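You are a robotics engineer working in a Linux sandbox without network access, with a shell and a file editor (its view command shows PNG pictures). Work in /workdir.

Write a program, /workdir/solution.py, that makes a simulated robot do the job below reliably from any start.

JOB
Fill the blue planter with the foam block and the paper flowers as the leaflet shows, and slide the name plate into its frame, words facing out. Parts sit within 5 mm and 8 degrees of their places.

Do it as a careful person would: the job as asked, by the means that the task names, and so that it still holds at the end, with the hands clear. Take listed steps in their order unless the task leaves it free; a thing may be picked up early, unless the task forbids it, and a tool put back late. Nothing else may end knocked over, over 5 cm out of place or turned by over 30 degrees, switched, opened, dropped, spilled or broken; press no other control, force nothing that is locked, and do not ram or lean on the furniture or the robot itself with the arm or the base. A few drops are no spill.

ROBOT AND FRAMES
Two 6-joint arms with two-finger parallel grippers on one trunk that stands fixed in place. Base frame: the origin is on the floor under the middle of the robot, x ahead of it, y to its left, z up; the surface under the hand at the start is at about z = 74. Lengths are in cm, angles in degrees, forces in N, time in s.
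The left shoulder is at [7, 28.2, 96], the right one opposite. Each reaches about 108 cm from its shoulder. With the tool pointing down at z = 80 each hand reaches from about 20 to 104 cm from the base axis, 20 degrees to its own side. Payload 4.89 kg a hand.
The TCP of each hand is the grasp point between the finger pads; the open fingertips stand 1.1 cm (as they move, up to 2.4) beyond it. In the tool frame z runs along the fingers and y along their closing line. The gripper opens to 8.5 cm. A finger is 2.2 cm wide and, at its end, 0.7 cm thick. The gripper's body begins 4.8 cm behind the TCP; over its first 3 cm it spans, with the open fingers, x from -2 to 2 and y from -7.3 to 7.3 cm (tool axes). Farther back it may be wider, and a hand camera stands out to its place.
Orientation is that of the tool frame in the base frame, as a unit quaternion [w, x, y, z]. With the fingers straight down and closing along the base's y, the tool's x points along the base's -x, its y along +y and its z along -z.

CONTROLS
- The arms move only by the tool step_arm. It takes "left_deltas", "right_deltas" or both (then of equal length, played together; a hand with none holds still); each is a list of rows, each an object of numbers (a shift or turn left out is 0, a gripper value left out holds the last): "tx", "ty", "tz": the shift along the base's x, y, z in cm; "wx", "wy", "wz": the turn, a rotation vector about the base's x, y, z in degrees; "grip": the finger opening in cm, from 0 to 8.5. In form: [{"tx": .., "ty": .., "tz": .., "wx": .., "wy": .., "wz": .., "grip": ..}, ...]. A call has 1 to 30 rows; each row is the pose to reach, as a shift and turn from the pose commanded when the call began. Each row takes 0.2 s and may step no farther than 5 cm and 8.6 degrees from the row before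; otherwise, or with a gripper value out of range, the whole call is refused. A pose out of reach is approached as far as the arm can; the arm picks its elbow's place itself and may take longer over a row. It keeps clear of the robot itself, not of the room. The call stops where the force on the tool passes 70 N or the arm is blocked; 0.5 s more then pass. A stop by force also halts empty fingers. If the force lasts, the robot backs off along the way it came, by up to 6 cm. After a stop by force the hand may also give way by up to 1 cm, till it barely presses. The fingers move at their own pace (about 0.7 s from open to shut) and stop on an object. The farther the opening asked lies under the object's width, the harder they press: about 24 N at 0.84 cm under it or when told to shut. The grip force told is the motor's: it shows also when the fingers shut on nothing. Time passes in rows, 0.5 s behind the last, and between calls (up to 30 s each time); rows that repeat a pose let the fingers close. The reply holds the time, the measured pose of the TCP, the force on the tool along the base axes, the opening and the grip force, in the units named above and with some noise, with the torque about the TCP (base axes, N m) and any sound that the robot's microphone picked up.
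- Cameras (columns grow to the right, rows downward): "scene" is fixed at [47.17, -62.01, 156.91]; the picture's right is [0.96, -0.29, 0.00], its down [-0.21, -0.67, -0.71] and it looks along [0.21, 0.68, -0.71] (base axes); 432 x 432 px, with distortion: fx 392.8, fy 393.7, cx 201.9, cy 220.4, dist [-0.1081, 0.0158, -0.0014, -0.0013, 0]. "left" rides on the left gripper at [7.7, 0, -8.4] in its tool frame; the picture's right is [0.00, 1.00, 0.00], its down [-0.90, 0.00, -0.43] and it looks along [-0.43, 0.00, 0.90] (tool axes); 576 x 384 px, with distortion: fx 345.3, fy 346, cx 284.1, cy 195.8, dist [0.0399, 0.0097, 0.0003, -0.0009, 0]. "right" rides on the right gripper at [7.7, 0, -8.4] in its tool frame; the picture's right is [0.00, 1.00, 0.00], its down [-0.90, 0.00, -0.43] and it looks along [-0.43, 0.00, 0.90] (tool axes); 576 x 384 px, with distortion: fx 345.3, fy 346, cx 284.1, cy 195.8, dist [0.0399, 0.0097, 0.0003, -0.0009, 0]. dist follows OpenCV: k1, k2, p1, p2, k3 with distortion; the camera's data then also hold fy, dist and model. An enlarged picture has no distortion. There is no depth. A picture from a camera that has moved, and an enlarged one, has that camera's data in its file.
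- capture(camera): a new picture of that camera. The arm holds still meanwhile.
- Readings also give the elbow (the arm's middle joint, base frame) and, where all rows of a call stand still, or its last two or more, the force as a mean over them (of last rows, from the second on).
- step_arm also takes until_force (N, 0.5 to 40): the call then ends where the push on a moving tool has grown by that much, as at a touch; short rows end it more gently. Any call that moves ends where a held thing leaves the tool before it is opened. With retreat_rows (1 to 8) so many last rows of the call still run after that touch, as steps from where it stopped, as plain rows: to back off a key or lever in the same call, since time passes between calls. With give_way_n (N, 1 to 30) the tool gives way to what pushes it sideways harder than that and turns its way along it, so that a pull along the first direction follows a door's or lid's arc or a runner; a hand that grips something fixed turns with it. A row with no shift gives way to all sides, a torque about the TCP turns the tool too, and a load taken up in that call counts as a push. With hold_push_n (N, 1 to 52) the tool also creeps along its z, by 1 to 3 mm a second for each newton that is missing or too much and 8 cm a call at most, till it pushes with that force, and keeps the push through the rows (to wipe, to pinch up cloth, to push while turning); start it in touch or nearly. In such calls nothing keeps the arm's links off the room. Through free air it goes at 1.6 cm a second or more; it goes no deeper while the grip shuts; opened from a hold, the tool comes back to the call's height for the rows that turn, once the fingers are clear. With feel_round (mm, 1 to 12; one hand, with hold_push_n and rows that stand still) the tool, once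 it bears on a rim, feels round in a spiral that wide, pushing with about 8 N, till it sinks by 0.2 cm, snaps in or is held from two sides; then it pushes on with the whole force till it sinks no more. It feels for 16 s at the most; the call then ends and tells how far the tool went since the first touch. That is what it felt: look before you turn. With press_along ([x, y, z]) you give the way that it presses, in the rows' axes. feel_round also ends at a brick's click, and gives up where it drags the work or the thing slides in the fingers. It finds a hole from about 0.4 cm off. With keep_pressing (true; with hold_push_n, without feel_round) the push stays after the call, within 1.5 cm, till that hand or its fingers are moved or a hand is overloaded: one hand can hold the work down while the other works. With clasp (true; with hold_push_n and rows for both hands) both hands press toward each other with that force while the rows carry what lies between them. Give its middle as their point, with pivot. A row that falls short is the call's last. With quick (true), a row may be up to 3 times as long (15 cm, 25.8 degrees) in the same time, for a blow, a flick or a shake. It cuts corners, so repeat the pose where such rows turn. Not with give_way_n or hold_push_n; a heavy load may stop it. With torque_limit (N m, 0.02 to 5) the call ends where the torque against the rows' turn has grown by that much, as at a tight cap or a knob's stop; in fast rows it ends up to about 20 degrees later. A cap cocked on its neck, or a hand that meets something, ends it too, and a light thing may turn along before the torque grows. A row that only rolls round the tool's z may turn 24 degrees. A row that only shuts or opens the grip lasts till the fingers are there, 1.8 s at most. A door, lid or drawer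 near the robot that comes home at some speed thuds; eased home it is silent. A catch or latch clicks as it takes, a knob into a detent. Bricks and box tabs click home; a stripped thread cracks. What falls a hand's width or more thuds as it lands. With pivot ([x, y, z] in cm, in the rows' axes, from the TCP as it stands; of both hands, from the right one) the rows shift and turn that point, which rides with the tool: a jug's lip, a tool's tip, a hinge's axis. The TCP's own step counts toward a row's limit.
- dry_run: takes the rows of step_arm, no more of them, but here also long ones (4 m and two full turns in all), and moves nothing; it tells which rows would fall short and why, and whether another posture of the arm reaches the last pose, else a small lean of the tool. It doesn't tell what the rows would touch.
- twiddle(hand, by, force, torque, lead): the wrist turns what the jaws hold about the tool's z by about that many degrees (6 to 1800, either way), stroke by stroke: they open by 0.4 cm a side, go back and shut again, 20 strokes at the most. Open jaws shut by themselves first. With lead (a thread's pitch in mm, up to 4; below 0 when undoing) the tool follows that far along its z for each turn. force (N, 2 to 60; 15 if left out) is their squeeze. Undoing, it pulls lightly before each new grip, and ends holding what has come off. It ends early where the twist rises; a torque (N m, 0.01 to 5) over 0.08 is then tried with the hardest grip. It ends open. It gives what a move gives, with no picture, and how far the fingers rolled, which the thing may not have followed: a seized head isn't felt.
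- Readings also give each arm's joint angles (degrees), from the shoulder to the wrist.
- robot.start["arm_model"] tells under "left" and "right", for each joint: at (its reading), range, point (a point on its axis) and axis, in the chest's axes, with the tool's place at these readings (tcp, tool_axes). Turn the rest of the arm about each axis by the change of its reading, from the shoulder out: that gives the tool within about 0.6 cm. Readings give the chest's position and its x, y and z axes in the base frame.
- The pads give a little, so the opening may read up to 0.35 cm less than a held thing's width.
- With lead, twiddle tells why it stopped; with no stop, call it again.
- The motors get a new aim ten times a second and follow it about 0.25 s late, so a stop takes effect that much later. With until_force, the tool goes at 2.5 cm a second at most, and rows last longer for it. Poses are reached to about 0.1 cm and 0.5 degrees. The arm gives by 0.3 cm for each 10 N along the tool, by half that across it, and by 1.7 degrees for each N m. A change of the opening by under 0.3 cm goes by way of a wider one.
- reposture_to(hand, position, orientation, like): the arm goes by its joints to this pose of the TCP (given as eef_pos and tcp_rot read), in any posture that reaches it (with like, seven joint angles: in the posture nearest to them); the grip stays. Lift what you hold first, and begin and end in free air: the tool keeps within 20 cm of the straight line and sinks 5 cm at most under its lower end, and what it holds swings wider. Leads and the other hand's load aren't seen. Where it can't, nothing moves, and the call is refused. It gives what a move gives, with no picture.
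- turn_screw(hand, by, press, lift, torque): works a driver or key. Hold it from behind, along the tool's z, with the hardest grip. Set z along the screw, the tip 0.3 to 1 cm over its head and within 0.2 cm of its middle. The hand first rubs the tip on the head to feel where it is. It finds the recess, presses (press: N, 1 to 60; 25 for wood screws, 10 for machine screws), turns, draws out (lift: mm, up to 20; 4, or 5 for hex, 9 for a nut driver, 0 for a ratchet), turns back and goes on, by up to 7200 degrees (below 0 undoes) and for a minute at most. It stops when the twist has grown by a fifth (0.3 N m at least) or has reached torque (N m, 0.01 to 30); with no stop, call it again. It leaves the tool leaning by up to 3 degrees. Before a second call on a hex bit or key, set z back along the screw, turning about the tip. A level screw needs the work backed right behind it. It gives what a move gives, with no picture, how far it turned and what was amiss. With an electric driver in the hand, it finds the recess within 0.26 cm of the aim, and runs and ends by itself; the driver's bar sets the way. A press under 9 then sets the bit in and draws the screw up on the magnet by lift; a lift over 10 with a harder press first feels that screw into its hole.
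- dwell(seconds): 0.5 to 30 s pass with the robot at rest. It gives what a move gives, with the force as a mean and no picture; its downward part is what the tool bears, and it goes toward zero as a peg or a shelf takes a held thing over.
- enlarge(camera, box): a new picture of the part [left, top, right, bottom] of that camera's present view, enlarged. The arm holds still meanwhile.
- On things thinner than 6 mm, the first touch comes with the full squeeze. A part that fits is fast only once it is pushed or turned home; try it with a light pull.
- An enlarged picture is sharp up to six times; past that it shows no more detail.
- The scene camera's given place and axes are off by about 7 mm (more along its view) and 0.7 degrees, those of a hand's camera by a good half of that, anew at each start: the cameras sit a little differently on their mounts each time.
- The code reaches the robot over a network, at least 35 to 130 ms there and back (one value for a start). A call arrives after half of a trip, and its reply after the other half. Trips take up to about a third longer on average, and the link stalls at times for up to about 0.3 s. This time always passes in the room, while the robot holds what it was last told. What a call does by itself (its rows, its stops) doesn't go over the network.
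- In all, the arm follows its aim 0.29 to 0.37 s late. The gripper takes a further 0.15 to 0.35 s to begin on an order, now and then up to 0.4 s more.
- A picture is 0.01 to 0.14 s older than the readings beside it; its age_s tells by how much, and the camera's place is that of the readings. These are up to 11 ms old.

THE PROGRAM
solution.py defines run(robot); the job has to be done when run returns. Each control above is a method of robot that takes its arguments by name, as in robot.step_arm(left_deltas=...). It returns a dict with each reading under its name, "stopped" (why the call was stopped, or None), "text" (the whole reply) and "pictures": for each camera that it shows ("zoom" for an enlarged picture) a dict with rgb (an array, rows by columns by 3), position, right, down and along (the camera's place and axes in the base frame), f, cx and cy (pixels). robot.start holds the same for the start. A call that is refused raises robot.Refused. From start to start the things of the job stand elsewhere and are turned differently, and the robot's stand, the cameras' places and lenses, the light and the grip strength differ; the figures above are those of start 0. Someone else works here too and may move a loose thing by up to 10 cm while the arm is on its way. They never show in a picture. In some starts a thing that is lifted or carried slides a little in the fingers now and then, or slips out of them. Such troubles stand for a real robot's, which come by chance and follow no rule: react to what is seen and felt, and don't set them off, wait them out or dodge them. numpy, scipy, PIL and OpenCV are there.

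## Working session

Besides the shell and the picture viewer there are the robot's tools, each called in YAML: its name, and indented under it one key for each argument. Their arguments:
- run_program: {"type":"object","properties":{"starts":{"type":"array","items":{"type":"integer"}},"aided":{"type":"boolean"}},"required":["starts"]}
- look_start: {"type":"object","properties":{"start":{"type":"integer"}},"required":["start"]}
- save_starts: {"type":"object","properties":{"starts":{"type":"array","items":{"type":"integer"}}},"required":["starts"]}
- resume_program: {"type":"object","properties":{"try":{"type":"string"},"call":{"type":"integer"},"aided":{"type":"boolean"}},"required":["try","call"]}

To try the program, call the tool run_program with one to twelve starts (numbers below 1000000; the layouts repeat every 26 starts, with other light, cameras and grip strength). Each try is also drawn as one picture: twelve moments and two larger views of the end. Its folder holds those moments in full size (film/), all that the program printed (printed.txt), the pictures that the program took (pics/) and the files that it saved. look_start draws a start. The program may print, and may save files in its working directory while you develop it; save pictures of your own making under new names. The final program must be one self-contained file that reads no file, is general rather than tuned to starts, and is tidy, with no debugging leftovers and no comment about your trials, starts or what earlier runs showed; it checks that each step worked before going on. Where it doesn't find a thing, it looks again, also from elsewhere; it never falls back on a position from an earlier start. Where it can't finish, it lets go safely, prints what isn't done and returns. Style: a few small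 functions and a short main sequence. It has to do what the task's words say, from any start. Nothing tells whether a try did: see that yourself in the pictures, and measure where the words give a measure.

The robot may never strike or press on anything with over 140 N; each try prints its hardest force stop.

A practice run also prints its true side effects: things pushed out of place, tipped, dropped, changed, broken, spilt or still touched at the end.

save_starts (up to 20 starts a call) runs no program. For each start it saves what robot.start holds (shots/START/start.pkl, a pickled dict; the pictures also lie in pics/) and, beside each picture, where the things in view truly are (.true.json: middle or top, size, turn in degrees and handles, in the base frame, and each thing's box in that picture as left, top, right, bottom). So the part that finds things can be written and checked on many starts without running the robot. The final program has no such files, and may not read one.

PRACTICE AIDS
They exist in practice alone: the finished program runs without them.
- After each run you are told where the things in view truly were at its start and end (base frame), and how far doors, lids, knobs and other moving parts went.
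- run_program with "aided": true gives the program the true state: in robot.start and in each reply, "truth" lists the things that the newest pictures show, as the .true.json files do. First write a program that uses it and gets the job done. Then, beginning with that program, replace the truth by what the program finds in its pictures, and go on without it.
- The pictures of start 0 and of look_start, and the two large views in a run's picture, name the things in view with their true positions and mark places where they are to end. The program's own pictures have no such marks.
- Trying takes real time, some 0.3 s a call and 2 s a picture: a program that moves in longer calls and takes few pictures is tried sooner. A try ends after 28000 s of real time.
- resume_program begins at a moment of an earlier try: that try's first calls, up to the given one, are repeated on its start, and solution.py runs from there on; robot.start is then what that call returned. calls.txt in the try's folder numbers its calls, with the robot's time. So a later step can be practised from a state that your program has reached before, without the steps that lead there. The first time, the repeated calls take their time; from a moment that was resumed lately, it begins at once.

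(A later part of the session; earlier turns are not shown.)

```bash
cd /workdir; cat dev/src/25_parts.py dev/src/30_pictures.py dev/src/40_measuring.py
```

```text
# ---------------------------------------------------------------- the parts

PLANTER, WALL = np.array([22.6, 6.8, 4.6]), 0.7
FOAM = np.array([21.0, 5.2, 5.2])
PLATE, PLATE_BLOCK = np.array([8.0, 0.3, 4.4]), np.array([10.0, 5.0, 1.8])
SLOT, POST_TOP, LEDGE, FLOOR = np.array([8.12, 0.42]), -0.6, -3.2, -3.8    # heights from the rim
WORDS, WORDS_AT = (5.9, 0.5), np.array([0, -0.15, -2.31])       # the red line on the plate
HOLE_RADIUS, HOLE_DEPTH, STEM_RADIUS = 0.33, 3.2, 0.29
LEAFLET_HEIGHT, LEAFLET_SLOPE, BLOCK_HEIGHT = 27.0, 2.0, 4.5


@dataclass(frozen=True)
class Handle:
    """Where and how the fingers can take a flower."""
    place: float            # along the stem; None for as high on the bare stem as there is room
    widths: tuple           # the least and the most that the fingers may find there
    depths: tuple = (0.3, 0.6, 1.0)                 # of the fingertips beyond the stem's axis
    slants: tuple = (55, 70, 85, 100, 115, 130)     # of the fingers against the stem
    rolls: tuple = (0, 180)                         # of the hand about the fingers


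@dataclass(frozen=True)
class Species:
    name: str
    bare_stem: float        # length from the tip to the first leaf or to the calyx
    green: float            # length from the tip to the head
    head: tuple             # place along the stem and radius of the round part of the head
    girth: tuple            # places along the stem, and the radii there
    slope: float            # of the stem when the flower lies on the table
    handles: tuple          # the best first


STEM = Handle(None, (0.58, 0.58), (0, 0.15, 0.3, 0.5))
FOR_PLANTING = replace(STEM, depths=(-0.1, *STEM.depths), slants=(45, 52, 59, 66), rolls=(0,))
TULIP = Species("tulip", 6.2, 13.4, (15.15, 1.78),
                ((0, 6.2, 8, 12.3, 13.4, 14.6, 18.1), (0.29, 0.29, 1.1, 1.6, 0.9, 1.8, 1.7)), 6,
                (STEM, Handle(15.7, (3.2, 3.6)), Handle(10, (0.6, 3)), Handle(7.5, (0.6, 1.9)),
                 Handle(15.8, (3.6, 4.9), (-0.6,), (88,), (90, 270))))
DAISY = Species("daisy", 5.0, 5.6, (6.5, 0.68),
                ((0, 5.0, 5.7, 5.8, 6.4, 6.5, 7.2), (0.29, 0.29, 0.7, 2.1, 2.1, 0.7, 0.6)), 17,
                (STEM, Handle(6.1, (3.6, 4.3))))

# The leaflet's plan: each flower and its hole, in the frame of the foam block.
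PLAN = [(TULIP, "red", (-8.1, 1.3, 0)), (TULIP, "yellow", (-2.7, 1.3, 0)),
        (TULIP, "purple", (2.7, 1.3, 0)), (TULIP, "orange", (8.1, 1.3, 0)),
        (DAISY, "white", (-5.4, -1.3, 0)), (DAISY, "pink", (0, -1.3, 0)),
        (DAISY, "white", (5.4, -1.3, 0))]
HOLES = np.array([hole for _, _, hole in PLAN])
PLATE_HOME = shift([0, -(PLANTER[1] + SLOT[1]) / 2, LEDGE + PLATE[2]])
PLATE_IN_BLOCK = shift([0, 0, 0.7 + PLATE[2] - PLATE_BLOCK[2]])
FOAM_HOME = shift([0, 0, FLOOR + FOAM[2]])


@dataclass(eq=False)
class Flower:
    species: Species
    colour: str
    pose: np.ndarray

    def __str__(self):
        return f"{self.colour} {self.species.name}"

    @property
    def head_colour(self):
        return self.colour if self.species is TULIP else "yellow"

    def point(self, along):
        return at(self.pose) + np.multiply.outer(along, axis(self.pose, 2))

    def settle(self, table):
        """Keeps the stem's tip and the head from lying under the table top."""
        tip, head = at(self.pose).copy(), self.point(self.species.head[0])
        tip[2] = max(tip[2], table + STEM_RADIUS)
        for _ in range(2):
            self.pose = frame(tip, head - tip, axis(self.pose, 0))
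            head[2] += max(table - self.skin()[:, 2].min(), 0)

    def balls(self):
        places, radii = self.species.girth
        along = np.arange(0.3, places[-1] - radii[-1] + 0.3, 0.6)
        return np.c_[self.point(along), np.interp(along, places, radii)]

    def skin(self):
        places, radii = self.species.girth
        along = np.arange(0, places[-1], 0.3)
        rings = np.interp(along, places, radii)[:, None, None] * heading(np.arange(0, 360, 20))
        return carry(self.pose, (rings + along[:, None, None] * Z).reshape(-1, 3))


@dataclass(eq=False)
class Box:
    name: str
    size: np.ndarray
    pose: np.ndarray

    def __str__(self):
        return self.name

    def balls(self):
        radius = max(self.size[1] / 2, 0.7)
        ticks = [np.linspace(-1, 1, int(side / radius) + 1) * max(side / 2 - 0.85 * radius, 0)
                 for side in self.size]
        centres = np.unique(grid(*ticks).reshape(-1, 3), axis=0) - Z * self.size[2] / 2
        return np.c_[carry(self.pose, centres), np.full(len(centres), radius)]

    def skin(self):
        points = grid(*(np.linspace(-0.5, 0.5, int(side / 0.4) + 2) for side in self.size)).reshape(-1, 3)
        return carry(self.pose, (points[abs(points).max(1) == 0.5] - Z / 2) * self.size)

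    def outside(self, points):
        """How far the points lie outside the box, along each of its axes."""
        return np.maximum(abs(carry(inverse(self.pose), points) + Z * self.size[2] / 2) - self.size / 2, 0)


def moved(pose, balls):
    return np.c_[carry(pose, balls[:, :3]), balls[:, 3]]


def sits_at(pose, home, reach=0.35, twist=5):
    off, rotation = difference(home, pose)
    return length(off) < reach and length(rotation) < twist
# ---------------------------------------------------------------- pictures

# Hue from, hue to, saturation from, saturation to, with the table top balanced to white.
COLOURS = {
    "paper": (195, 290, 0.055, 0.24), "table": (10, 100, 0.0, 0.15),
    "wood": (22, 39, 0.2, 0.6), "green": (78, 135, 0.17, 1), "blue": (207, 224, 0.3, 0.6),
    "pink": (322, 368, 0.2, 0.55), "red": (342, 368, 0.55, 1), "orange": (12, 29.5, 0.47, 1),
    "yellow": (37, 60, 0.52, 1), "purple": (248, 280, 0.4, 1),
}
LABEL = {name: i for i, name in enumerate(["unseen", "other", *COLOURS])}


class Camera:
    """What is learnt about a hand's camera: its colour balance and its seat on the mount."""

    def __init__(self):
        self.gains = None
        self.seat = np.eye(4)

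    def balance(self, pictures):
        """Takes the commonest tint of the light pixels for the table's."""
        rgb = np.concatenate([p.rgb[::4, ::4].reshape(-1, 3) for p in pictures]).astype(float)
        rgb = rgb[(rgb.min(1) > 110) & (rgb.max(1) < 245)]
        tint = np.log(rgb[:, 1:2] / rgb)
        centre = np.median(tint, 0)
        for reach in (0.2, 0.1, 0.06, 0.04, 0.04):
            centre = np.median(tint[length(tint - centre) < reach], 0)
        self.gains = np.exp(centre).astype(np.float32)


class Picture:
    """A picture without distortion. Pixels that the given balls hide count as unseen."""

    def __init__(self, data, camera, balls):
        self.camera, self.mount = camera, frame(data["position"], np.array(data["along"]), data["right"])
        self.lens = np.array([[data["f"], 0, data["cx"] - 0.5],
                              [0, data.get("fy", data["f"]), data["cy"] - 0.5], [0, 0, 1]])
        dist = np.array(data.get("dist", np.zeros(5)), float)
        self.rgb = cv2.undistort(np.ascontiguousarray(data["rgb"]), self.lens, dist)
        self.seen = cv2.undistort(np.full(self.rgb.shape[:2], 255, np.uint8), self.lens, dist)
        for ball in balls:
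            if dot(ball[:3] - self.eye, axis(self.pose, 2)) > 2 * ball[3]:
                centre = np.clip(self.pixels(ball[:3]), -1e4, 1e4).astype(int).tolist()
                cv2.circle(self.seen, centre, int((ball[3] + 0.5) * self.scale(ball[:3])), 0, -1)

    @property
    def pose(self):
        return self.mount @ self.camera.seat

    @property
    def eye(self):
        return at(self.pose)

    def scale(self, points):
        """Pixels per cm at the points."""
        return self.lens[0, 0] / np.maximum(dot(points - self.eye, axis(self.pose, 2)), 0.1)

    def pixels(self, points):
        image = (points - self.eye) @ self.pose[:3, :3] @ self.lens.T
        return image[..., :2] / np.maximum(image[..., 2:], 0.1)

    @cached_property
    def colours(self):
        return cv2.GaussianBlur(self.rgb * self.camera.gains, (0, 0), 0.7)

    @cached_property
    def labels(self):
        hue, saturation, value = cv2.split(cv2.cvtColor(self.colours, cv2.COLOR_RGB2HSV))
        labels = np.full(hue.shape, LABEL["other"], np.uint8)
        labels[saturation < 0.04] = LABEL["table"]
        for name, (first, last, weakest, strongest) in COLOURS.items():
            labels[((hue - first) % 360 < last - first) & (saturation >= weakest)
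                   & (saturation <= strongest)] = LABEL[name]
        labels[(self.rgb.max(2) > 250) & (saturation < 0.25)] = LABEL["table"]
        pale = np.isin(labels, [LABEL["table"], LABEL["paper"], LABEL["wood"], LABEL["pink"]])
        darkest = np.where(pale, 0.42, 0.15) * np.percentile(value, 95)
        labels[(value < darkest) & (labels != LABEL["green"]) | (value < 14)] = LABEL["other"]
        return np.where(self.seen == 255, labels, LABEL["unseen"]).astype(np.uint8)

    def label_at(self, points):
        column, row = np.moveaxis(self.pixels(points), -1, 0)
        return ndimage.map_coordinates(self.labels, [row, column], order=0)

    def colour_at(self, points):
        pixels = self.pixels(points).astype(np.float32)
        return cv2.remap(self.colours, pixels, None, cv2.INTER_LINEAR, borderMode=cv2.BORDER_REPLICATE)

    def labels_on(self, plane, shape, step):
        """The labels laid on a grid along the plane's x and y axes."""
        spans = np.stack([step * axis(plane, 1), step * axis(plane, 0), at(plane) - self.eye], 1)
        warp = self.lens @ self.pose[:3, :3].T @ spans
        return cv2.warpPerspective(self.labels, warp, shape[::-1],
                                   flags=cv2.WARP_INVERSE_MAP | cv2.INTER_NEAREST)
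# ---------------------------------------------------------------- measuring
#
# A "marks" function takes a picture, a thing's pose and a reach, and looks for the thing's
# features that far round where they should be. Each feature gives a point in the thing's
# frame, and a point and the normal of a plane in the room that it was seen to lie on.

UPRIGHT, ANY_WAY = np.array([1, 1, 1, 0, 0, 1]), np.array([1, 1, 1, 1, 1, 0])
ON_TABLE, BETWEEN_PADS = np.array([1, 1, 0, 0, 0, 1]), np.array([1, 0, 1, 0, 1, 0])
SIDEWAYS, IN_HOLE = np.array([0, 1, 1, 1, 0, 0]), np.array([0, 0, 1, 1, 1, 0])
UNTURNED, LOOSE = np.array([0, 1, 1, 0, 0, 0]), np.array([1, 1, 1, 1, 1, 1])


def fit(pose, marks, pictures, free, reaches=(1.0, 0.6, 0.35, 0.2, 0.12)):
    """The pose that suits the marks best, and the marks that agree with it."""
    for reach in reaches:
        points, seen, normals = map(np.concatenate, zip(*(marks(p, pose, reach) for p in pictures)))

        def misses(step):
            off = dot(carry(pose @ nudge(step * free), points) - seen, normals)
            damped = np.sign(off) * np.sqrt(np.log1p((4 * off / reach) ** 2)) * reach / 4
            return np.r_[damped, step * [0.04, 0.04, 0.04, 0.006, 0.006, 0.006]]

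        pose = pose @ nudge(least_squares(misses, np.zeros(6), max_nfev=20).x * free)
    return pose, points[abs(dot(carry(pose, points) - seen, normals)) < 0.07]


def edge_marks(picture, pose, points, tangents, colour, reach):
    """Marks for an outline that runs anticlockwise round an area of this colour."""
    there = carry(pose, points)
    outward = unit(np.cross(tangents @ pose[:3, :3].T, picture.eye - there))
    pixel = 1 / picture.scale(there.mean(0))
    step, lag = max(pixel / 2, 0.01), 3
    count = int(reach / step) + 1
    offsets = step * np.arange(-count - 2 * lag, count + 2 * lag + 1)
    line = there[:, None] + offsets[:, None] * outward[:, None]
    colours, labels = picture.colour_at(line), picture.label_at(line)
    contrast = length(colours[:, 2 * lag:] - colours[:, :-2 * lag])[:, lag:-lag]
    inside, outside = labels[:, :-4 * lag], labels[:, 4 * lag:]
    contrast = contrast * (outside != LABEL["unseen"])
    rows = np.arange(len(points))
    choice = (contrast * (inside == LABEL[colour]) * np.where(outside == inside, 0.4, 1)).argmax(1)
    near = abs(np.arange(contrast.shape[1]) - choice[:, None]) <= lag
    weight = near * np.maximum(contrast - 0.6 * contrast[rows, choice][:, None], 0)
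    offset = weight @ offsets[2 * lag:-2 * lag] / np.maximum(weight.sum(1), 1e-6)
    good = ((contrast[rows, choice] > 12) & (inside[rows, choice] == LABEL[colour])
            & (choice > 0) & (choice < 2 * count))
    return points[good], (there + offset[:, None] * outward)[good], outward[good]


def spot_marks(picture, points, seen):
    """Marks for single points, each seen on the ray through a point in the room."""
    points, seen = np.reshape(points, (-1, 3)), np.reshape(seen, (-1, 3))
    ray = frame(seen, seen - picture.eye, axis(picture.pose, 0))
    return np.vstack([points] * 2), np.vstack([seen] * 2), np.vstack([axis(ray, 0), axis(ray, 1)])


def rim_marks(picture, pose, reach):
    points, tangents = [], []
    for inset, (out, way) in product((0, WALL), ((X, Y), (Y, -X), (-X, -Y), (-Y, X))):
        half = abs(way @ PLANTER) / 2 - WALL - 0.3
        along = np.linspace(-half, half, 9 + int(half))[:, None]
        points.append(out * (PLANTER / 2 - inset) + along * way)
        tangents.append(np.tile(-way if inset else way, (len(along), 1)))
    return edge_marks(picture, pose, np.vstack(points), np.vstack(tangents), "blue", reach)


def hole_marks(picture, pose, reach):
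    step, half = 0.04, reach + 0.6
    ticks = np.arange(-half, half, step)
    patch = grid(ticks, ticks, [0.0])[:, :, 0]
    points, seen = [], []
    for hole in HOLES:
        there = carry(pose, hole + patch)
        shade, labels = picture.colour_at(there)[..., 1], picture.label_at(there)
        if np.mean(labels == LABEL["green"]) < 0.3:
            continue
        shade = shade / np.median(shade[labels == LABEL["green"]])
        blobs, count = ndimage.label(shade < 0.62)
        for index in range(1, count + 1):
            dark = patch[blobs == index]
            size = np.sqrt(len(dark) / np.pi) * step
            round_it = ndimage.binary_dilation(blobs == index, iterations=3)
            if (0.75 < size / HOLE_RADIUS < 1.25 and length(dark - dark.mean(0)).max() < 1.25 * size
                    and abs(dark).max() < half - 2 * step and labels[round_it].all()):
                weight = round_it * np.clip((0.8 - shade) / 0.35, 0, 1)
                points.append(hole)
                seen.append(np.tensordot(weight, there, 2) / weight.sum())
    return spot_marks(picture, points, seen)


def best_box(layer, step, size, yaws, border, wall=np.inf):
    """The score, middle cell and yaw of the box in which the layer stands out most from its border."""
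    half = int((size[0] / 2 + 2 * border) / step)
    ticks = np.arange(-half, half + 1) * step
    found = []
    for yaw in yaws:
        out = (abs(grid(ticks, ticks, [0])[:, :, 0] @ spin(Z, yaw)[:3, :2]) - np.array(size[:2]) / 2).max(-1)
        inside, around = (out < 0) & (out > -wall), (out > 0.14 * border) & (out < border)
        scores = cv2.filter2D(layer, -1, inside / inside.sum() - around / around.sum(), borderType=cv2.BORDER_CONSTANT)
        found.append((scores.max(), np.unravel_index(scores.argmax(), scores.shape), yaw))
    return max(found)


def print_marks(picture, pose, reach):
    """Marks for the two ends of the red line of words on the plate."""
    step, margin = 0.05, 2 * reach + 0.6
    patch = WORDS_AT + grid(np.arange(-3 - margin, 3 + margin, step), [0], np.arange(-margin, margin, step))[:, 0]
    red, green, blue = np.log(np.moveaxis(picture.colour_at(carry(pose, patch)) + 8, -1, 0))
    tints = [tint - np.percentile(tint[len(tint) // 4:-len(tint) // 4], 40) for tint in (red - green, red + blue - 2 * green)]
    ink = ndimage.grey_closing(np.clip(np.minimum(*tints) / 0.1 - 0.3, 0, 1), (7, 1))
    score, cell, slope = best_box(ink, step, WORDS, np.arange(-30, 31, 1.5) * min(reach, 1), 0.35)
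    legible = score > 0.35 and angle(at(pose) - picture.eye, axis(pose, 1)) < 78
    ends = np.outer([-0.5, 0.5] if legible else [], X) * WORDS[0]
    return spot_marks(picture, WORDS_AT + ends, carry(pose @ shift(patch[cell]) @ spin(Y, -slope), ends))


def plate_marks(picture, pose, reach):
    """Marks for the plate's words; at short reach, where they show, for the outline of its face."""
    words = print_marks(picture, pose, reach)
    if reach > 0.4 or len(words[0]) == 0:
        return words
    points, tangents = [], []
    for out, way in ((X, Z), (Z, -X), (-X, -Z), (-Z, X)):
        half = abs(way @ PLATE) / 2 - 0.3
        along = np.arange(-half, half, 0.25)[:, None]
        points.append((out - Y - Z) * PLATE / 2 + along * way)
        tangents.append(np.tile(way, (len(along), 1)))
    return edge_marks(picture, pose, np.vstack(points), np.vstack(tangents), "table", reach)


def flower_marks(flower, head_only=False):
    species = flower.species
    stem = [(s, STEM_RADIUS, side) for s in np.arange(0.6, species.bare_stem - 0.2, 0.3)
            for side in (90, -90)]
    stem += [(0.2, 0.2, side) for side in (165, 180, 195)]
    sides = range(75, 160, 10) if species is TULIP else range(4, 70, 8)
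    head = [(*species.head, sign * side) for side in sides for sign in (1, -1)]
    outlines = [(head, flower.head_colour)] + ([] if head_only else [(stem, "green")])

    def marks(picture, pose, reach):
        found = []
        for outline, colour in outlines:
            along, radius, side = np.array(outline).T
            centres = np.outer(along, Z)
            view = frame(centres, carry(inverse(pose), picture.eye[None]) - centres, Z) @ spin(Z, side)
            points = centres + radius[:, None] * axis(view, 0)
            found.append(edge_marks(picture, pose, points, axis(view, 1), colour, reach))
        return tuple(map(np.concatenate, zip(*found)))

    return marks


def measure(part, pictures, free, reaches=(1.0, 0.6, 0.35, 0.2, 0.12)):
    """Corrects the part's pose by the pictures, and tells whether they show it there."""
    if isinstance(part, Flower):
        marks, enough = flower_marks(part, head_only=free is IN_HOLE), 25 if free is ANY_WAY else 9
    else:
        marks, enough = {"planter": (rim_marks, 25), "foam": (hole_marks, 4), "plate": (plate_marks, 25)}[part.name]
    pose, agreeing = fit(part.pose, marks, pictures, free, reaches)
    note("measure", part, len(agreeing), "moved", np.r_[difference(np.eye(4), inverse(part.pose) @ pose)], "at", at(pose))
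    if len(agreeing) >= enough:
        part.pose = pose
    return len(agreeing) >= enough


def calibrate(cameras, pictures, foam):
    """Seats the cameras so that all their pictures agree on the foam's holes; gives its pose."""
    for reach in (1.3, 0.7, 0.3):
        sightings = []
        for picture in pictures:
            points, seen, _ = hole_marks(picture, foam, reach)
            sightings.append((picture, points, unit(carry(inverse(picture.pose), seen))))

        def misses(values):
            seats = {id(c): nudge(v) for c, v in zip(cameras, values[6:].reshape(-1, 6))}
            pose = foam @ nudge(values[:6] * UPRIGHT)
            off = [np.cross(carry(inverse(p.mount @ seats[id(p.camera)]) @ pose, points), rays).ravel()
                   for p, points, rays in sightings]
            return np.concatenate([*off, 0.01 * values])

        best = least_squares(misses, np.zeros(6 + 6 * len(cameras)), loss="soft_l1", f_scale=0.03)
        foam = foam @ nudge(best.x[:6] * UPRIGHT)
        for camera, values in zip(cameras, best.x[6:].reshape(-1, 6)):
            camera.seat = nudge(values)
    counts = [sum(len(points) for p, points, _ in sightings if p.camera is c) for c in cameras]
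    return foam, counts, np.sqrt(np.mean(best.fun ** 2))
```

```bash
cd /workdir; cat dev/src/50_finding.py dev/src/55_scene.py
```

```text
# ---------------------------------------------------------------- finding things

HIDING = 0.85       # how likely wood or blue at a flower's place stands in front of it


class Votes:
    """For each small cell of the room over the table, how many pictures show each colour there."""

    STEP, SHAPE = 0.5, (170, 260, 44)

    def __init__(self, pictures, table):
        self.origin = np.array([30.0, -72.0, table])
        self.counts = np.zeros((len(LABEL), *self.SHAPE), np.uint8)
        for layer in range(self.SHAPE[2]):
            plane = shift(self.origin + layer * self.STEP * Z)
            labels = np.array([p.labels_on(plane, self.SHAPE[:2], self.STEP) for p in pictures])
            for label in LABEL.values():
                self.counts[label, :, :, layer] = np.sum(labels == label, 0)
        self.seen = len(pictures) - self.counts[LABEL["unseen"]]

    def count(self, *colours):
        return sum(self.counts[LABEL[colour]] for colour in colours)

    def share(self, *colours):
        return self.count(*colours) / (self.seen + np.float32(0.7))

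    def open_share(self, colour):
        """The colour's share among the pictures in which no block or planter may hide the cell."""
        return self.count(colour) / (self.seen - np.float32(HIDING) * self.count("wood", "blue") + np.float32(0.7))

    def place(self, cells):
        return self.origin + self.STEP * np.asarray(cells)

    def read(self, volume, points):
        cells = np.moveaxis((points - self.origin) / self.STEP, -1, 0)
        return ndimage.map_coordinates(volume, cells, order=1)

    def cells_of(self, points):
        cells = np.round((points - self.origin) / self.STEP).astype(int)
        volume = np.zeros(self.SHAPE, bool)
        volume[tuple(np.clip(cells, 0, np.array(self.SHAPE) - 1).T)] = True
        return volume

    def peaks(self, volume, least, most):
        """The places of the highest peaks of the volume."""
        cells = np.argwhere((volume == ndimage.maximum_filter(volume, 9)) & (volume > least))
        return self.place(cells[np.argsort(-volume[tuple(cells.T)])[:most]])


def find_box(votes, colour, size, height, wall=np.inf):
    """The pose, up to a half turn, of the best box of this colour with its top at that height."""
    layer = votes.share(colour)[:, :, round(height / votes.STEP)]
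    _, cell, yaw = best_box(layer, votes.STEP, size, range(0, 180, 3), 1.5, wall)
    return frame(votes.place([*cell, height / votes.STEP]), Z, heading(yaw))


def either_way(pose, score):
    return max((pose, pose @ spin(Z, 180)), key=score)


def find_foam(votes, pictures, height):
    pose = find_box(votes, "green", FOAM, height)
    return either_way(pose, lambda way: sum(len(hole_marks(p, way, 1.0)[0]) for p in pictures))


def best_fit(guesses, marks, pictures, free, least, name):
    """The pose, fitted from one of the guesses, that the most marks agree with."""
    pose, agreeing = max((fit(guess, marks, pictures, free) for guess in guesses), key=lambda found: len(found[1]))
    note("best", name, len(agreeing))
    if len(agreeing) < least:
        raise Trouble(f"the {name} is not to be seen")
    return pose


def find_planter(votes, pictures, earlier=None):
    """The planter's pose. Its front is told by the brass posts, or by an earlier scene once it has contents."""
    def posts_seen(way):
        posts = carry(way, grid([-4.1, -3.8, 3.8, 4.1], [-3.7, -4.0], np.arange(-4, -0.4, 0.4)).reshape(2, -1, 3))
        return sum(np.sum(p.label_at(posts) == LABEL["yellow"], 1).min() for p in pictures)

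    box = find_box(votes, "blue", PLANTER, PLANTER[2], wall=WALL + 0.1)
    guesses = [*box @ shift(np.outer([0, -1, 1], Y) * (PLANTER[1] - WALL))] + ([earlier.planter.pose] if earlier else [])
    pose = best_fit(guesses, rim_marks, pictures, ON_TABLE, 60, "planter")
    if earlier and earlier.contents():
        return either_way(pose, lambda way: axis(way, 0) @ axis(earlier.planter.pose, 0))
    return either_way(pose, lambda way: posts_seen(way) - 4 * axis(way, 1)[0])    # far posts hardly show


def hulls(mask, least):
    """The convex hulls of the mask's patches that have at least so many cells."""
    patches, count = ndimage.label(ndimage.binary_dilation(mask, iterations=3))
    for index in range(1, count + 1):
        cells = np.argwhere(mask & (patches == index))
        if len(cells) >= least:
            corners = cv2.convexHull(cells[:, ::-1].astype(np.int32))
            yield cv2.fillConvexPoly(np.zeros(mask.shape, np.uint8), corners, 1) > 0


def find_table(votes):
    """The cells of the table top; toward the robot and to its left it ends where the floor shows."""
    evidence = votes.count("table")[:, :, 0] - 2.8 * votes.count("other")[:, :, 0]
    sums = evidence[::-1].cumsum(0)[::-1].cumsum(1)
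    near, left = np.unravel_index(sums.argmax(), sums.shape)
    top = np.zeros(sums.shape, bool)
    top[near:, :left + 1] = True
    return top


def find_leaflets(votes, table):
    """The heights of the leaflets, which lean away from the robot."""
    paper, bare = (ndimage.gaussian_filter(votes.share(c)[:, :, 0], 1) for c in ("paper", "table"))
    sheets = ndimage.binary_opening((paper > 0.3) & (paper > 1.3 * bare), iterations=2)
    heights = np.zeros(table.shape)
    for base in hulls(sheets & table.any(0), 400):
        ramp = base * np.cumsum(base, 0) * votes.STEP * LEAFLET_SLOPE
        heights = np.maximum(heights, np.minimum(ramp, LEAFLET_HEIGHT))
    return heights


def likeness(flower, pictures):
    """How much the pictures look like the flower at its pose, from 0 to 1."""
    def share(points, colours, views):
        labels = np.array([p.label_at(points) for p in pictures]) * views[:, None]
        maybe_hidden = np.isin(labels, [LABEL["blue"], LABEL["wood"]]).sum() * ("blue" not in colours)
        return np.isin(labels, [LABEL[c] for c in colours]).sum(), np.count_nonzero(labels) - HIDING * maybe_hidden

    along, radius = flower.species.head
    slant = np.array([angle(p.eye - flower.point(along), axis(flower.pose, 2)) for p in pictures])
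    head = flower.point(along) + 0.55 * radius * np.vstack([np.eye(3), -np.eye(3)])
    stem = flower.point(np.arange(0.4, flower.species.green - 0.2, 0.3))
    tints = [flower.head_colour]
    if flower.species is TULIP:
        counts = [share(stem, ["green"], slant > 25), share(head, tints, slant < 150)]
    else:
        calyx = carry(flower.pose, 0.55 * heading(np.arange(0, 360, 60)) + 5.5 * Z)
        front, back = share(head, tints, slant < 75), share(calyx, ["green"], slant > 95)
        counts = [share(stem, ["green"], slant > 55), np.add(front, back),
                  share(flower.point(np.r_[-1.0, -0.7, 7.5, 8.0]), set(COLOURS) - {"green"}, abs(slant - 90) < 40)]
    return np.prod([hits / (total + 2) for hits, total in counts])


def petal_colour(daisy, pictures):
    """The colour of the daisy's petals, or None if the pictures show none."""
    ring = carry(daisy.pose, 1.4 * heading(np.arange(0, 360, 10)) + 6.1 * Z)
    labels = np.array([p.label_at(ring) for p in pictures])
    pink, green, yellow = (np.sum(labels == LABEL[c]) / (np.count_nonzero(labels) + 1) for c in ("pink", "green", "yellow"))
    return None if green + yellow > 0.25 else "pink" if pink > 0.3 else "white"


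def thin_green(votes, parts):
    """How much each cell looks like a stem, leaving out those at the points of known parts."""
    green = votes.open_share("green")
    thin = ndimage.gaussian_filter(green, 0.6) - ndimage.gaussian_filter(green, 1.8)
    return thin * ~ndimage.binary_dilation(votes.cells_of(parts), iterations=3)


def stem_way(votes, stems, origin, along):
    """The direction in which the cells at these distances from the origin look most like a stem."""
    ways = heading(*grid(np.arange(0, 360, 3), np.arange(-90, 91, 3)).reshape(-1, 2).T)
    return ways[votes.read(stems, origin + along[:, None, None] * ways).mean(0).argmax()]


def guesses_from_heads(votes, stems, room, species, colour):
    along, radius = species.head
    blur = 0.55 * radius / votes.STEP
    heads = votes.open_share(colour)
    heads = ndimage.gaussian_filter(heads, blur) - 0.8 * ndimage.gaussian_filter(heads, 2.2 * blur)
    for head in votes.peaks(heads * room, 0.13, 4 if species is TULIP else 10):
        way = stem_way(votes, stems, head, np.arange(0.5, species.green, 0.6) - along)
        yield Flower(species, colour, frame(head - along * way, way, Z + 0.01 * X))


def guesses_from_stems(votes, stems, room):
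    """Daisies along short green sticks: the petals hide a daisy's middle from many sides."""
    along = np.arange(0.3, DAISY.green, 0.5)[:, None, None]
    for seed in votes.peaks(stems * room, 0.1, 12):
        for slopes in ([DAISY.slope], range(30, 91, 6), range(-90, 7, 6)):
            ways = heading(*grid(np.arange(0, 360, 5), slopes).reshape(-1, 2).T)
            tips = seed - along * ways
            scores = votes.read(stems, tips + along[:, None] * ways).mean(0)
            tip, way = np.unravel_index(scores.argmax(), scores.shape)
            yield Flower(DAISY, "yellow", frame(tips[tip, way], ways[way], Z + 0.01 * X))


def confirmed(guesses, pictures):
    """The guessed flowers that the pictures bear out, each fitted to them, the best first."""
    found = []
    for flower in guesses:
        flower.pose = fit(flower.pose, flower_marks(flower), pictures, ANY_WAY)[0]
        if flower.species is DAISY:
            flower.colour = petal_colour(flower, pictures)
        found.append((likeness(flower, pictures), flower))
    return [flower for score, flower in sorted(found, key=lambda pair: -pair[0]) if score > 0.3]


def find_clutter(votes, table, parts):
    """The heights of the blocks and of other people's things; parts are points on the job's own."""
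    level = votes.STEP * np.arange(votes.SHAPE[2])
    wood = (votes.share("wood") > 0.42) & (votes.share("table") < 0.2) & (level <= BLOCK_HEIGHT)
    blocks = np.logical_and.accumulate(wood[:, :, 1:], 2).sum(2) * votes.STEP
    blocks = ndimage.median_filter(blocks, 3)
    taken = ndimage.binary_dilation(votes.cells_of(parts).any(2), iterations=3)
    foreign = ndimage.binary_erosion(table, iterations=2) & ~taken
    foreign &= ndimage.binary_opening(votes.share("table", "blue")[:, :, 0] < 0.15) & (votes.seen[:, :, 0] > 1)
    bright = ndimage.uniform_filter(votes.share("paper"), (3, 3, 1)) > 0.4
    tall = (bright * level * (level < 12)).max(2)
    rest = np.where(tall > BLOCK_HEIGHT, tall + 4, np.where(blocks > 0, 0, 2))
    return np.maximum(blocks, foreign * rest)


def relief(votes, heights):
    """Points over the tops and sides of a map of heights."""
    level = np.arange(0, heights.max() + votes.STEP, votes.STEP)
    top, foot = heights[..., None], ndimage.minimum_filter(heights, 3)[..., None]
    return votes.place(np.argwhere((top > 0) & (level < top + 0.25) & (level > foot - 0.26)))
class Scene:
    """Where everything is, as a set of pictures shows it."""

    def __init__(self, pictures, table, earlier=None):
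        votes = Votes(pictures, table)
        top = find_table(votes)
        leaflets = find_leaflets(votes, top)
        self.table = table
        ground = ndimage.binary_erosion(top, iterations=3)[..., None]
        self.ground, self.edge = (votes.place(np.argwhere(cells)) for cells in (ground, top[..., None] & ~ground))
        self.planter = Box("planter", PLANTER, find_planter(votes, pictures, earlier))
        self.foam = Box("foam", FOAM, self.planter.pose @ FOAM_HOME)
        self.block = Box("block", PLATE_BLOCK, find_box(votes, "wood", PLATE_BLOCK, PLATE_BLOCK[2]))
        self.plate = Box("plate", PLATE, self.block.pose @ PLATE_IN_BLOCK)
        self.planted, self.loose, self.clutter = {}, [], np.empty((0, 3))
        self.find_filling(votes, pictures)
        self.find_loose(votes, pictures, leaflets)
        heights = find_clutter(votes, top & (leaflets == 0), self.points())
        clutter = relief(votes, np.maximum(leaflets, heights))
        self.clutter = clutter[length(self.block.outside(clutter)[:, :2]) > 1.2]

    def find_filling(self, votes, pictures):
        """Finds the foam block, in the planter or not, and the flowers that stand in it."""
        flowers = [Flower(species, colour, np.eye(4)) for species, colour, _ in PLAN]
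        self.planted = {i: flower for i, flower in enumerate(flowers) if self.stands_in(flower, i, pictures)}
        if len(self.planted) < 2:
            guesses = [self.foam.pose, *(find_foam(votes, pictures, FOAM[2] + raised) for raised in (0, 2.3, 4.6))]
            self.foam.pose = best_fit(guesses, hole_marks, pictures, LOOSE, 20, "foam block")
        if not self.foam_is_home():
            self.planted = {}

    def find_loose(self, votes, pictures, leaflets):
        level = votes.STEP * np.arange(votes.SHAPE[2])
        room = (leaflets < 1)[..., None] & (level > 0)
        stems = thin_green(votes, self.foam.skin())
        for _, colour, _ in PLAN[:4]:
            self.admit(confirmed(guesses_from_heads(votes, stems, room, TULIP, colour), pictures))
        room &= level < 11
        stems = thin_green(votes, np.vstack([part.skin() for part in (self.foam, *self.flowers())]))
        self.admit(confirmed([*guesses_from_heads(votes, stems, room, DAISY, "yellow"),
                              *guesses_from_stems(votes, stems, room)], pictures))

    def admit(self, flowers):
        for flower in flowers:
            stem = flower.point(np.linspace(0, flower.species.green, 8))
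            apart = all(cKDTree(other.balls()[:, :3]).query(stem)[0].mean() > 1.5 for other in self.flowers())
            wanted = sum(colour == flower.colour for _, colour, _ in PLAN)
            resting = flower.skin()[:, 2].min() < self.table + 7
            if apart and resting and sum(other.colour == flower.colour for other in self.flowers()) < wanted:
                flower.settle(self.table)
                self.loose.append(flower)

    def flowers(self):
        return [*self.planted.values(), *self.loose]

    def points(self, without=()):
        parts = [self.planter, self.foam, self.block, self.plate, *self.flowers()]
        return np.vstack([self.clutter, *(part.skin() for part in parts if part not in without)])

    def home(self, index):
        """The pose of the flower that stands in this hole, with its x axis toward the front."""
        return self.foam.pose @ shift(HOLES[index] - HOLE_DEPTH * Z) @ spin(Z, -90)

    def stands_in(self, flower, index, pictures):
        """Whether the pictures show the flower at the bottom of this hole."""
        flower.pose = self.home(index)
        return (measure(flower, pictures, IN_HOLE) and sits_at(flower.pose, self.home(index), 0.45)
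                and (flower.species is TULIP or petal_colour(flower, pictures) == flower.colour))

    def foam_is_home(self):
        return sits_at(self.foam.pose, self.planter.pose @ FOAM_HOME)

    def plate_is_home(self):
        return sits_at(self.plate.pose, self.planter.pose @ PLATE_HOME)

    def faces_away(self):
        return axis(self.planter.pose, 1)[0] < 0.3 and not self.contents()

    def bouquet(self):
        """Points over the planter as it will be when it is full."""
        pose = self.planter.pose @ spin(Z, 180 * self.faces_away())
        flowers = [Flower(species, colour, pose @ FOAM_HOME @ shift(hole - HOLE_DEPTH * Z)) for species, colour, hole in PLAN]
        return np.vstack([part.skin() for part in (self.planter, Box("plate", PLATE, pose @ PLATE_HOME), *flowers)])

    def contents(self):
        """The parts that stand in the planter and move with it."""
        boxes = [box for box, home in ((self.foam, self.foam_is_home()), (self.plate, self.plate_is_home())) if home]
        return [*boxes, *self.planted.values()]


def undone(scene):
    """The names of the parts that the scene, if there is one, does not show in their places."""
    steps = [("name plate", scene and scene.plate_is_home()), ("foam block", scene and scene.foam_is_home())]
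    steps += [(f"{colour} {kind.name}", scene and i in scene.planted) for i, (kind, colour, _) in enumerate(PLAN)]
    return [name for name, done in steps if not done]
```

```bash
cd /workdir; cat dev/src/60_moving.py dev/src/70_survey.py
```

```text
# ---------------------------------------------------------------- moving and looking

ROW_KEYS = ("tx", "ty", "tz", "wx", "wy", "wz")
WIDE_OPEN, HIGH = 8.5, 108.0


def parking(hand):
    return tool_pose(hand, [40, 48 * SIDE[hand], HIGH], -Z, 0)


def line(a, b, step):
    """Poses from a to b in a straight line."""
    way, twist = difference(a, b)
    t = np.linspace(0, 1, int(max(length(way) / step, length(twist) / min(8 * step, 5))) + 2)[1:, None]
    poses = turn(t * twist) @ a
    poses[:, :3, 3] = at(a) + t * way
    return poses


class Arms:
    """The robot's readings, its plain moves and its cameras."""

    def __init__(self, robot):
        self.robot, self.reading = robot, robot.start
        self.cameras = {hand: Camera() for hand in SIDE}
        self.aim = {hand: self.pose(hand) for hand in SIDE}
        self.held = {}      # for a hand that holds a part: that part

    def pose(self, hand):
        pose = shift(self.reading[f"{hand}_eef_pos"])
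        pose[:3, :3] = Rotation.from_quat(np.roll(self.reading[f"{hand}_tcp_rot"], -1)).as_matrix()
        return pose

    def gap(self, hand):
        return self.reading[f"{hand}_finger_gap"]

    def hold(self, hand):
        """The pose of the tool in the frame of the part that it holds."""
        return inverse(self.held[hand].pose) @ self.pose(hand)

    def load(self, hand):
        return moved(inverse(self.pose(hand)), self.held[hand].balls()) if hand in self.held else None

    def balls(self, hand, pose=None):
        pose = self.pose(hand) if pose is None else pose
        return np.column_stack(body_balls(hand, pose, self.gap(hand), self.load(hand))[:2])

    def step(self, hand, rows, **options):
        before = self.pose(hand)
        self.reading = self.robot.step_arm(**{f"{hand}_deltas": rows}, **options)
        if hand in self.held:
            self.held[hand].pose = self.pose(hand) @ inverse(before) @ self.held[hand].pose
            if "left the tool" in str(self.reading["stopped"]) or self.gap(hand) < 0.08:
                self.aim[hand] = self.pose(hand)
                raise Trouble(f"the {self.held.pop(hand)} slipped out of the fingers")

    def follow(self, hand, poses, **options):
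        """Runs through the poses, and tells whether the hand got to the end."""
        poses = np.concatenate([poses, poses[-1:]])
        for part in np.array_split(poses, (len(poses) - 1) // 30 + 1):
            rows = np.hstack(difference(self.aim[hand], part)).tolist()
            self.step(hand, [dict(zip(ROW_KEYS, row)) for row in rows], **options)
            miss, twist = difference(part[-1], self.pose(hand))
            if self.reading["stopped"] or length(miss) > 0.8 or length(twist) > 3:
                self.aim[hand] = self.pose(hand)
                return False
            self.aim[hand] = shift(0.25 * miss) @ part[-1]
        return True

    def slide(self, hand, goal, step=1.0, **options):
        return self.follow(hand, line(self.aim[hand], goal, step), **options)

    def grip(self, hand, opening):
        self.held.pop(hand, None)
        if abs(self.gap(hand) - opening) > 0.1:
            self.step(hand, [{"grip": float(opening)}] * 2)

    def picture(self, hand, points=None):
        """A new picture of the hand's camera, enlarged round the points if there are any."""
        if points is None:
            data = self.robot.capture(camera=hand)["pictures"][hand]
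            return Picture(data, self.cameras[hand], moved(self.pose(hand), gripper_balls(self.gap(hand))))
        lens = self.robot.start["pictures"][hand]
        local = carry(inverse(self.pose(hand) @ CAMERA @ self.cameras[hand].seat), points)
        depth = np.maximum(local[:, 2:], 3)
        pixels = lens["f"] * local[:, :2] / depth + [lens["cx"], lens["cy"]]
        whole = np.array(lens["rgb"].shape[1::-1])
        half = (np.ptp(pixels, axis=0) / 2 + 2.5 * lens["f"] / depth.min()) / whole
        half = np.clip(half.max(), 0.1, 0.5) * whole
        centre = np.clip((pixels.min(0) + pixels.max(0)) / 2, half, whole - half)
        box = np.r_[centre - half, centre + half].round().astype(int).tolist()
        return Picture(self.robot.enlarge(camera=hand, box=box)["pictures"]["zoom"], self.cameras[hand], [])


class Rig(Arms):
    """Arms that find their way through the scene."""

    scene = table = move = None

    def obstacles(self, without=()):
        return cKDTree(self.scene.points([*without, *self.held.values()]) if self.scene else np.zeros((1, 3)))

    def room(self, hand, poses, gap, obstacles, other, load=None, slack=0):
        """How much room hand, arm and load have at each pose; less than none if out of reach.

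        other holds balls over the other arm; with slack, the obstacles count as so much smaller.
        """
        centres, radii, able = body_balls(hand, poses, gap, load)
        centres, room = centres[able], np.full(able.shape, -9.0)
        spare = centres[..., 2] - radii - (self.scene.table if self.scene else TABLE_GUESS) + 0.3
        for i, radius in enumerate(1.1 * radii):
            near = obstacles.query(centres[:, i], distance_upper_bound=radius + 3)[0]
            spare[:, i] = np.minimum(spare[:, i], near - radius + slack)
        for ball in other:
            spare = np.minimum(spare, length(centres - ball[:3]) - radii - ball[3] - 1)
        room[able] = np.minimum(spare.min(-1), 3)
        return room

    def routes(self, hand, goal):
        """Ways to the goal, the plain ones first."""
        def raised(pose, height):
            for blend in (0, 0.3, 0.6, 1):
                place = at(pose) + blend * 0.3 * (at(parking(hand)) - at(pose))
                stop = tool_pose(hand, [*place[:2], max(place[2], height)],
                                 axis(pose, 2) * (1 - blend) - Z * blend, wrist_roll(hand, pose))
                if arm_balls(hand, stop)[1]:
                    break
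            return stop

        start = self.aim[hand]
        yield [start, goal]
        for height in (HIGH - 20, HIGH - 12, HIGH - 4, HIGH + 2):
            yield [start, raised(start, height), raised(goal, height), goal]
        random = np.random.default_rng(0)
        for _ in range(60):
            place = random.uniform([35, -30, HIGH - 15], [70, 50, HIGH + 8]) * [1, SIDE[hand], 1]
            middle = tool_pose(hand, place, -Z, wrist_roll(hand, (start, goal)[random.integers(2)]))
            ends = [raised(shift(random.uniform([-8, -5, 0], [2, 5, 0])) @ pose @ shift(-Z * random.uniform(0, 6)),
                           random.uniform(HIGH - 25, HIGH)) for pose in (start, goal)]
            yield [start, ends[0], middle, ends[1], goal]

    def travel(self, hand, goal, tries):
        """Takes the first of so many routes to the goal that leads through free air."""
        obstacles, other = self.obstacles(), self.balls(OTHER[hand])
        for stops in islice(self.routes(hand, goal), tries):
            poses = np.concatenate([[self.aim[hand]], sweep(hand, stops)])
            room = self.room(hand, poses, self.gap(hand), obstacles, other, self.load(hand))
            enough = np.full(len(poses), 1.5)
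            travelled = np.r_[0, np.cumsum(length(np.diff(at(poses), axis=0)))]
            for end, distance in ((room[0], travelled), (room[-1], travelled[-1] - travelled)):
                enough = np.minimum(enough, np.clip(end, -1, 0.6 * abs(end)) - 0.1 + np.maximum(distance - 3, 0) * 0.15)
            if np.all(room[1:] >= enough[1:]) and room[-1] > -0.3:
                if self.follow(hand, np.concatenate([poses[1:], [goal]])):
                    return
                if self.reading["stopped"]:
                    raise Trouble(f"the {hand} arm was held up")
                break
        raise NoWay(f"there is no free way for the {hand} arm")

    def go(self, hand, goal, alone=False):
        """Brings the hand to the goal; the other hand makes way if it has to and is empty."""
        other = OTHER[hand]
        if not (alone or other in self.held or self.is_parked(other)):
            with suppress(NoWay):
                return self.travel(hand, goal, 5)
            self.park(other, alone=True)
        self.travel(hand, goal, 65)

    def is_parked(self, hand):
        return length(at(self.pose(hand)) - at(parking(hand))) < 2

    def park(self, hand, alone=False):
        if not self.is_parked(hand):
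            self.go(hand, parking(hand), alone)

    def viewpoints(self, hand, targets, ways, distance, without, other):
        """Costs and poses for the hand to see the targets, as nearly as can be from one of the ways."""
        sides = heading(*grid(np.arange(0, 360, 10), np.arange(24, 90, 8)).reshape(-1, 2).T)
        cost = angle(sides[:, None], np.reshape(ways, (-1, 3))).min(1)
        sides, cost = sides[cost < 65], cost[cost < 65]
        eyes = (targets.min(0) + targets.max(0)) / 2 + distance * sides
        sight = targets + np.linspace(0.05, 0.9, 30)[:, None, None, None] * (eyes[:, None] - targets)
        hidden = self.obstacles(without).query(sight, distance_upper_bound=0.6)[0] < 0.6
        if OTHER[hand] in self.held:
            for *centre, radius in zip(*body_balls(OTHER[hand], self.pose(OTHER[hand]), self.gap(OTHER[hand]))[:2]):
                hidden |= length(sight - centre[0]) < radius
        cost += 120 * hidden.any(0).mean(-1)
        poses = frame(eyes, -sides, X)[:, None] @ spin(Z, np.arange(0, 360, 30)) @ inverse(CAMERA)
        local = carry(inverse(poses @ CAMERA), targets)
        beyond = (abs(local[..., :2] / local[..., 2:] + [0, 0.08]) > [0.72, 0.42]).any(-1).mean(-1)
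        cost = (cost[:, None] + 100 * beyond + 0.1 * angle(axis(poses, 2), -Z)
                + 0.04 * abs(wrist_roll(hand, poses) - wrist_roll(hand, self.aim[hand]))
                + 0.1 * length(at(poses) - at(self.aim[hand])))
        free = self.room(hand, poses, WIDE_OPEN, self.obstacles(), other) >= 2
        return zip(cost[free], poses[free])

    def face(self, targets, ways, distance=26, without=(), hands=SIDE, clear_of=None):
        """Brings the empty hand that sees the targets best to its viewpoint, and names it.

        clear_of is a pose that the other hand is about to take.
        """
        views = []
        for hand in (hand for hand in hands if hand not in self.held):
            other = OTHER[hand]
            stops = [self.pose(other) if other in self.held else parking(other)]
            balls = np.vstack([self.balls(other, pose) for pose in stops + [clear_of] * (clear_of is not None)])
            views += [(cost, hand, pose) for cost, pose in self.viewpoints(hand, targets, ways, distance, without, balls)]
        views.sort(key=lambda view: view[0])
        for _, hand, pose in (views[rank] for rank in (0, 3, 10, 25, 50, 100) if rank < len(views)):
            with suppress(NoWay):
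                self.go(hand, pose)
                self.grip(hand, WIDE_OPEN)
                return hand
        raise Trouble("there is no place to look from")

    def look(self, targets, ways, distance=26, without=()):
        return self.picture(self.face(targets, ways, distance, without), targets)
# ---------------------------------------------------------------- the survey

TABLE_GUESS = 74.0
# Where a hand looks from: x, y to its own side, the camera's side, and the tool's lean along x and y.
LOOKOUTS = [(50, 34, 180, 0, 0), (47, 8, 180, 0.05, 0), (50, 2, 90, 0, 0), (68, -4, 90, 0, -0.35),
            (72, 14, 270, 0, 0), (90, 22, 90, 0.45, 0), (94, 28, 35, 0.35, -0.2), (78, 40, 90, 0, -0.1)]
PRINT = WORDS_AT + [3 * X, -3 * X, 1.5 * Z]


def overview(rig, hand, offset):
    side, pictures = SIDE[hand], []
    rig.park(OTHER[hand])
    rig.grip(hand, WIDE_OPEN)
    for x, y, camera, lean_x, lean_y in LOOKOUTS:
        rig.go(hand, frame(offset + [x, side * y - 4, HIGH], np.array([lean_x, side * lean_y, -1]),
                           heading(side * camera)))
        pictures.append(rig.picture(hand))
    if rig.cameras[hand].gains is None:
        rig.cameras[hand].balance(pictures)
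    return pictures


def first_survey(rig, pictures):
    """Calibrates the cameras on the foam's holes, from afar and then from close by."""
    cameras = list(rig.cameras.values())
    for camera in cameras:
        camera.seat = np.eye(4)
    foam = find_foam(Votes(pictures, TABLE_GUESS), pictures, FOAM[2])
    foam = calibrate(cameras, pictures, foam)[0]
    rig.scene = Scene(pictures, at(foam)[2] - FOAM[2])
    for hand in ("right", "left"):
        for way, distance in ((heading(-120, 45), 28), (Z, 21), (heading(120, 45), 28)):
            pictures.append(rig.picture(rig.face(carry(foam, HOLES), way, distance, hands=[hand])))
    foam, counts, error = calibrate(cameras, pictures, foam)
    note("calibrated", counts, round(error, 3), at(foam))
    if min(counts) < 30 or error > 0.03:
        raise Trouble("the cameras do not agree")
    rig.table = at(foam)[2] - FOAM[2]


def see_plate(rig, pose):
    """Looks for the plate's print round this pose, and tells whether it is there."""
    plate = rig.scene.plate
    guess = Box(plate.name, PLATE, pose)
    ways = heading(azimuth(-axis(pose, 1)) + np.array([-30, 30]), 40)
    pictures = [rig.look(carry(pose, PRINT), way, without=[plate]) for way in ways]
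    found = measure(guess, pictures, UPRIGHT)
    if found:
        plate.pose = guess.pose
    return found


def front_views(rig):
    """Two pictures of all that is to stand in the foam."""
    home = rig.scene.planter.pose @ FOAM_HOME
    targets = carry(home, grid([-9, 9], [0], [1, 13]).reshape(-1, 3))
    ways = heading(azimuth(-axis(home, 1)) + np.array([-30, 30]), 38)
    return [rig.look(targets, way, 34, rig.scene.flowers()) for way in ways]


def survey(rig, number):
    """Looks over the whole table, each time from somewhat different places."""
    offset = 2.5 * heading(140 * number) * (number > 0)
    pictures = [picture for hand in SIDE for picture in overview(rig, hand, offset)]
    if rig.table is None:
        first_survey(rig, pictures)
    fitted = rig.scene.plate_is_home()
    if rig.scene.foam_is_home():
        pictures += front_views(rig)
    scene = rig.scene = Scene(pictures, rig.table, rig.scene)
    note("scene", round(scene.table, 2), "planter", at(scene.planter.pose), round(azimuth(axis(scene.planter.pose, 0)), 1), "foam", at(scene.foam.pose), list(scene.planted))
    note("loose", *[f"{f} {f.point(9 if f.species is TULIP else 3.65).round(1)}" for f in scene.loose])
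    if fitted:
        see_plate(rig, scene.planter.pose @ PLATE_HOME)
```

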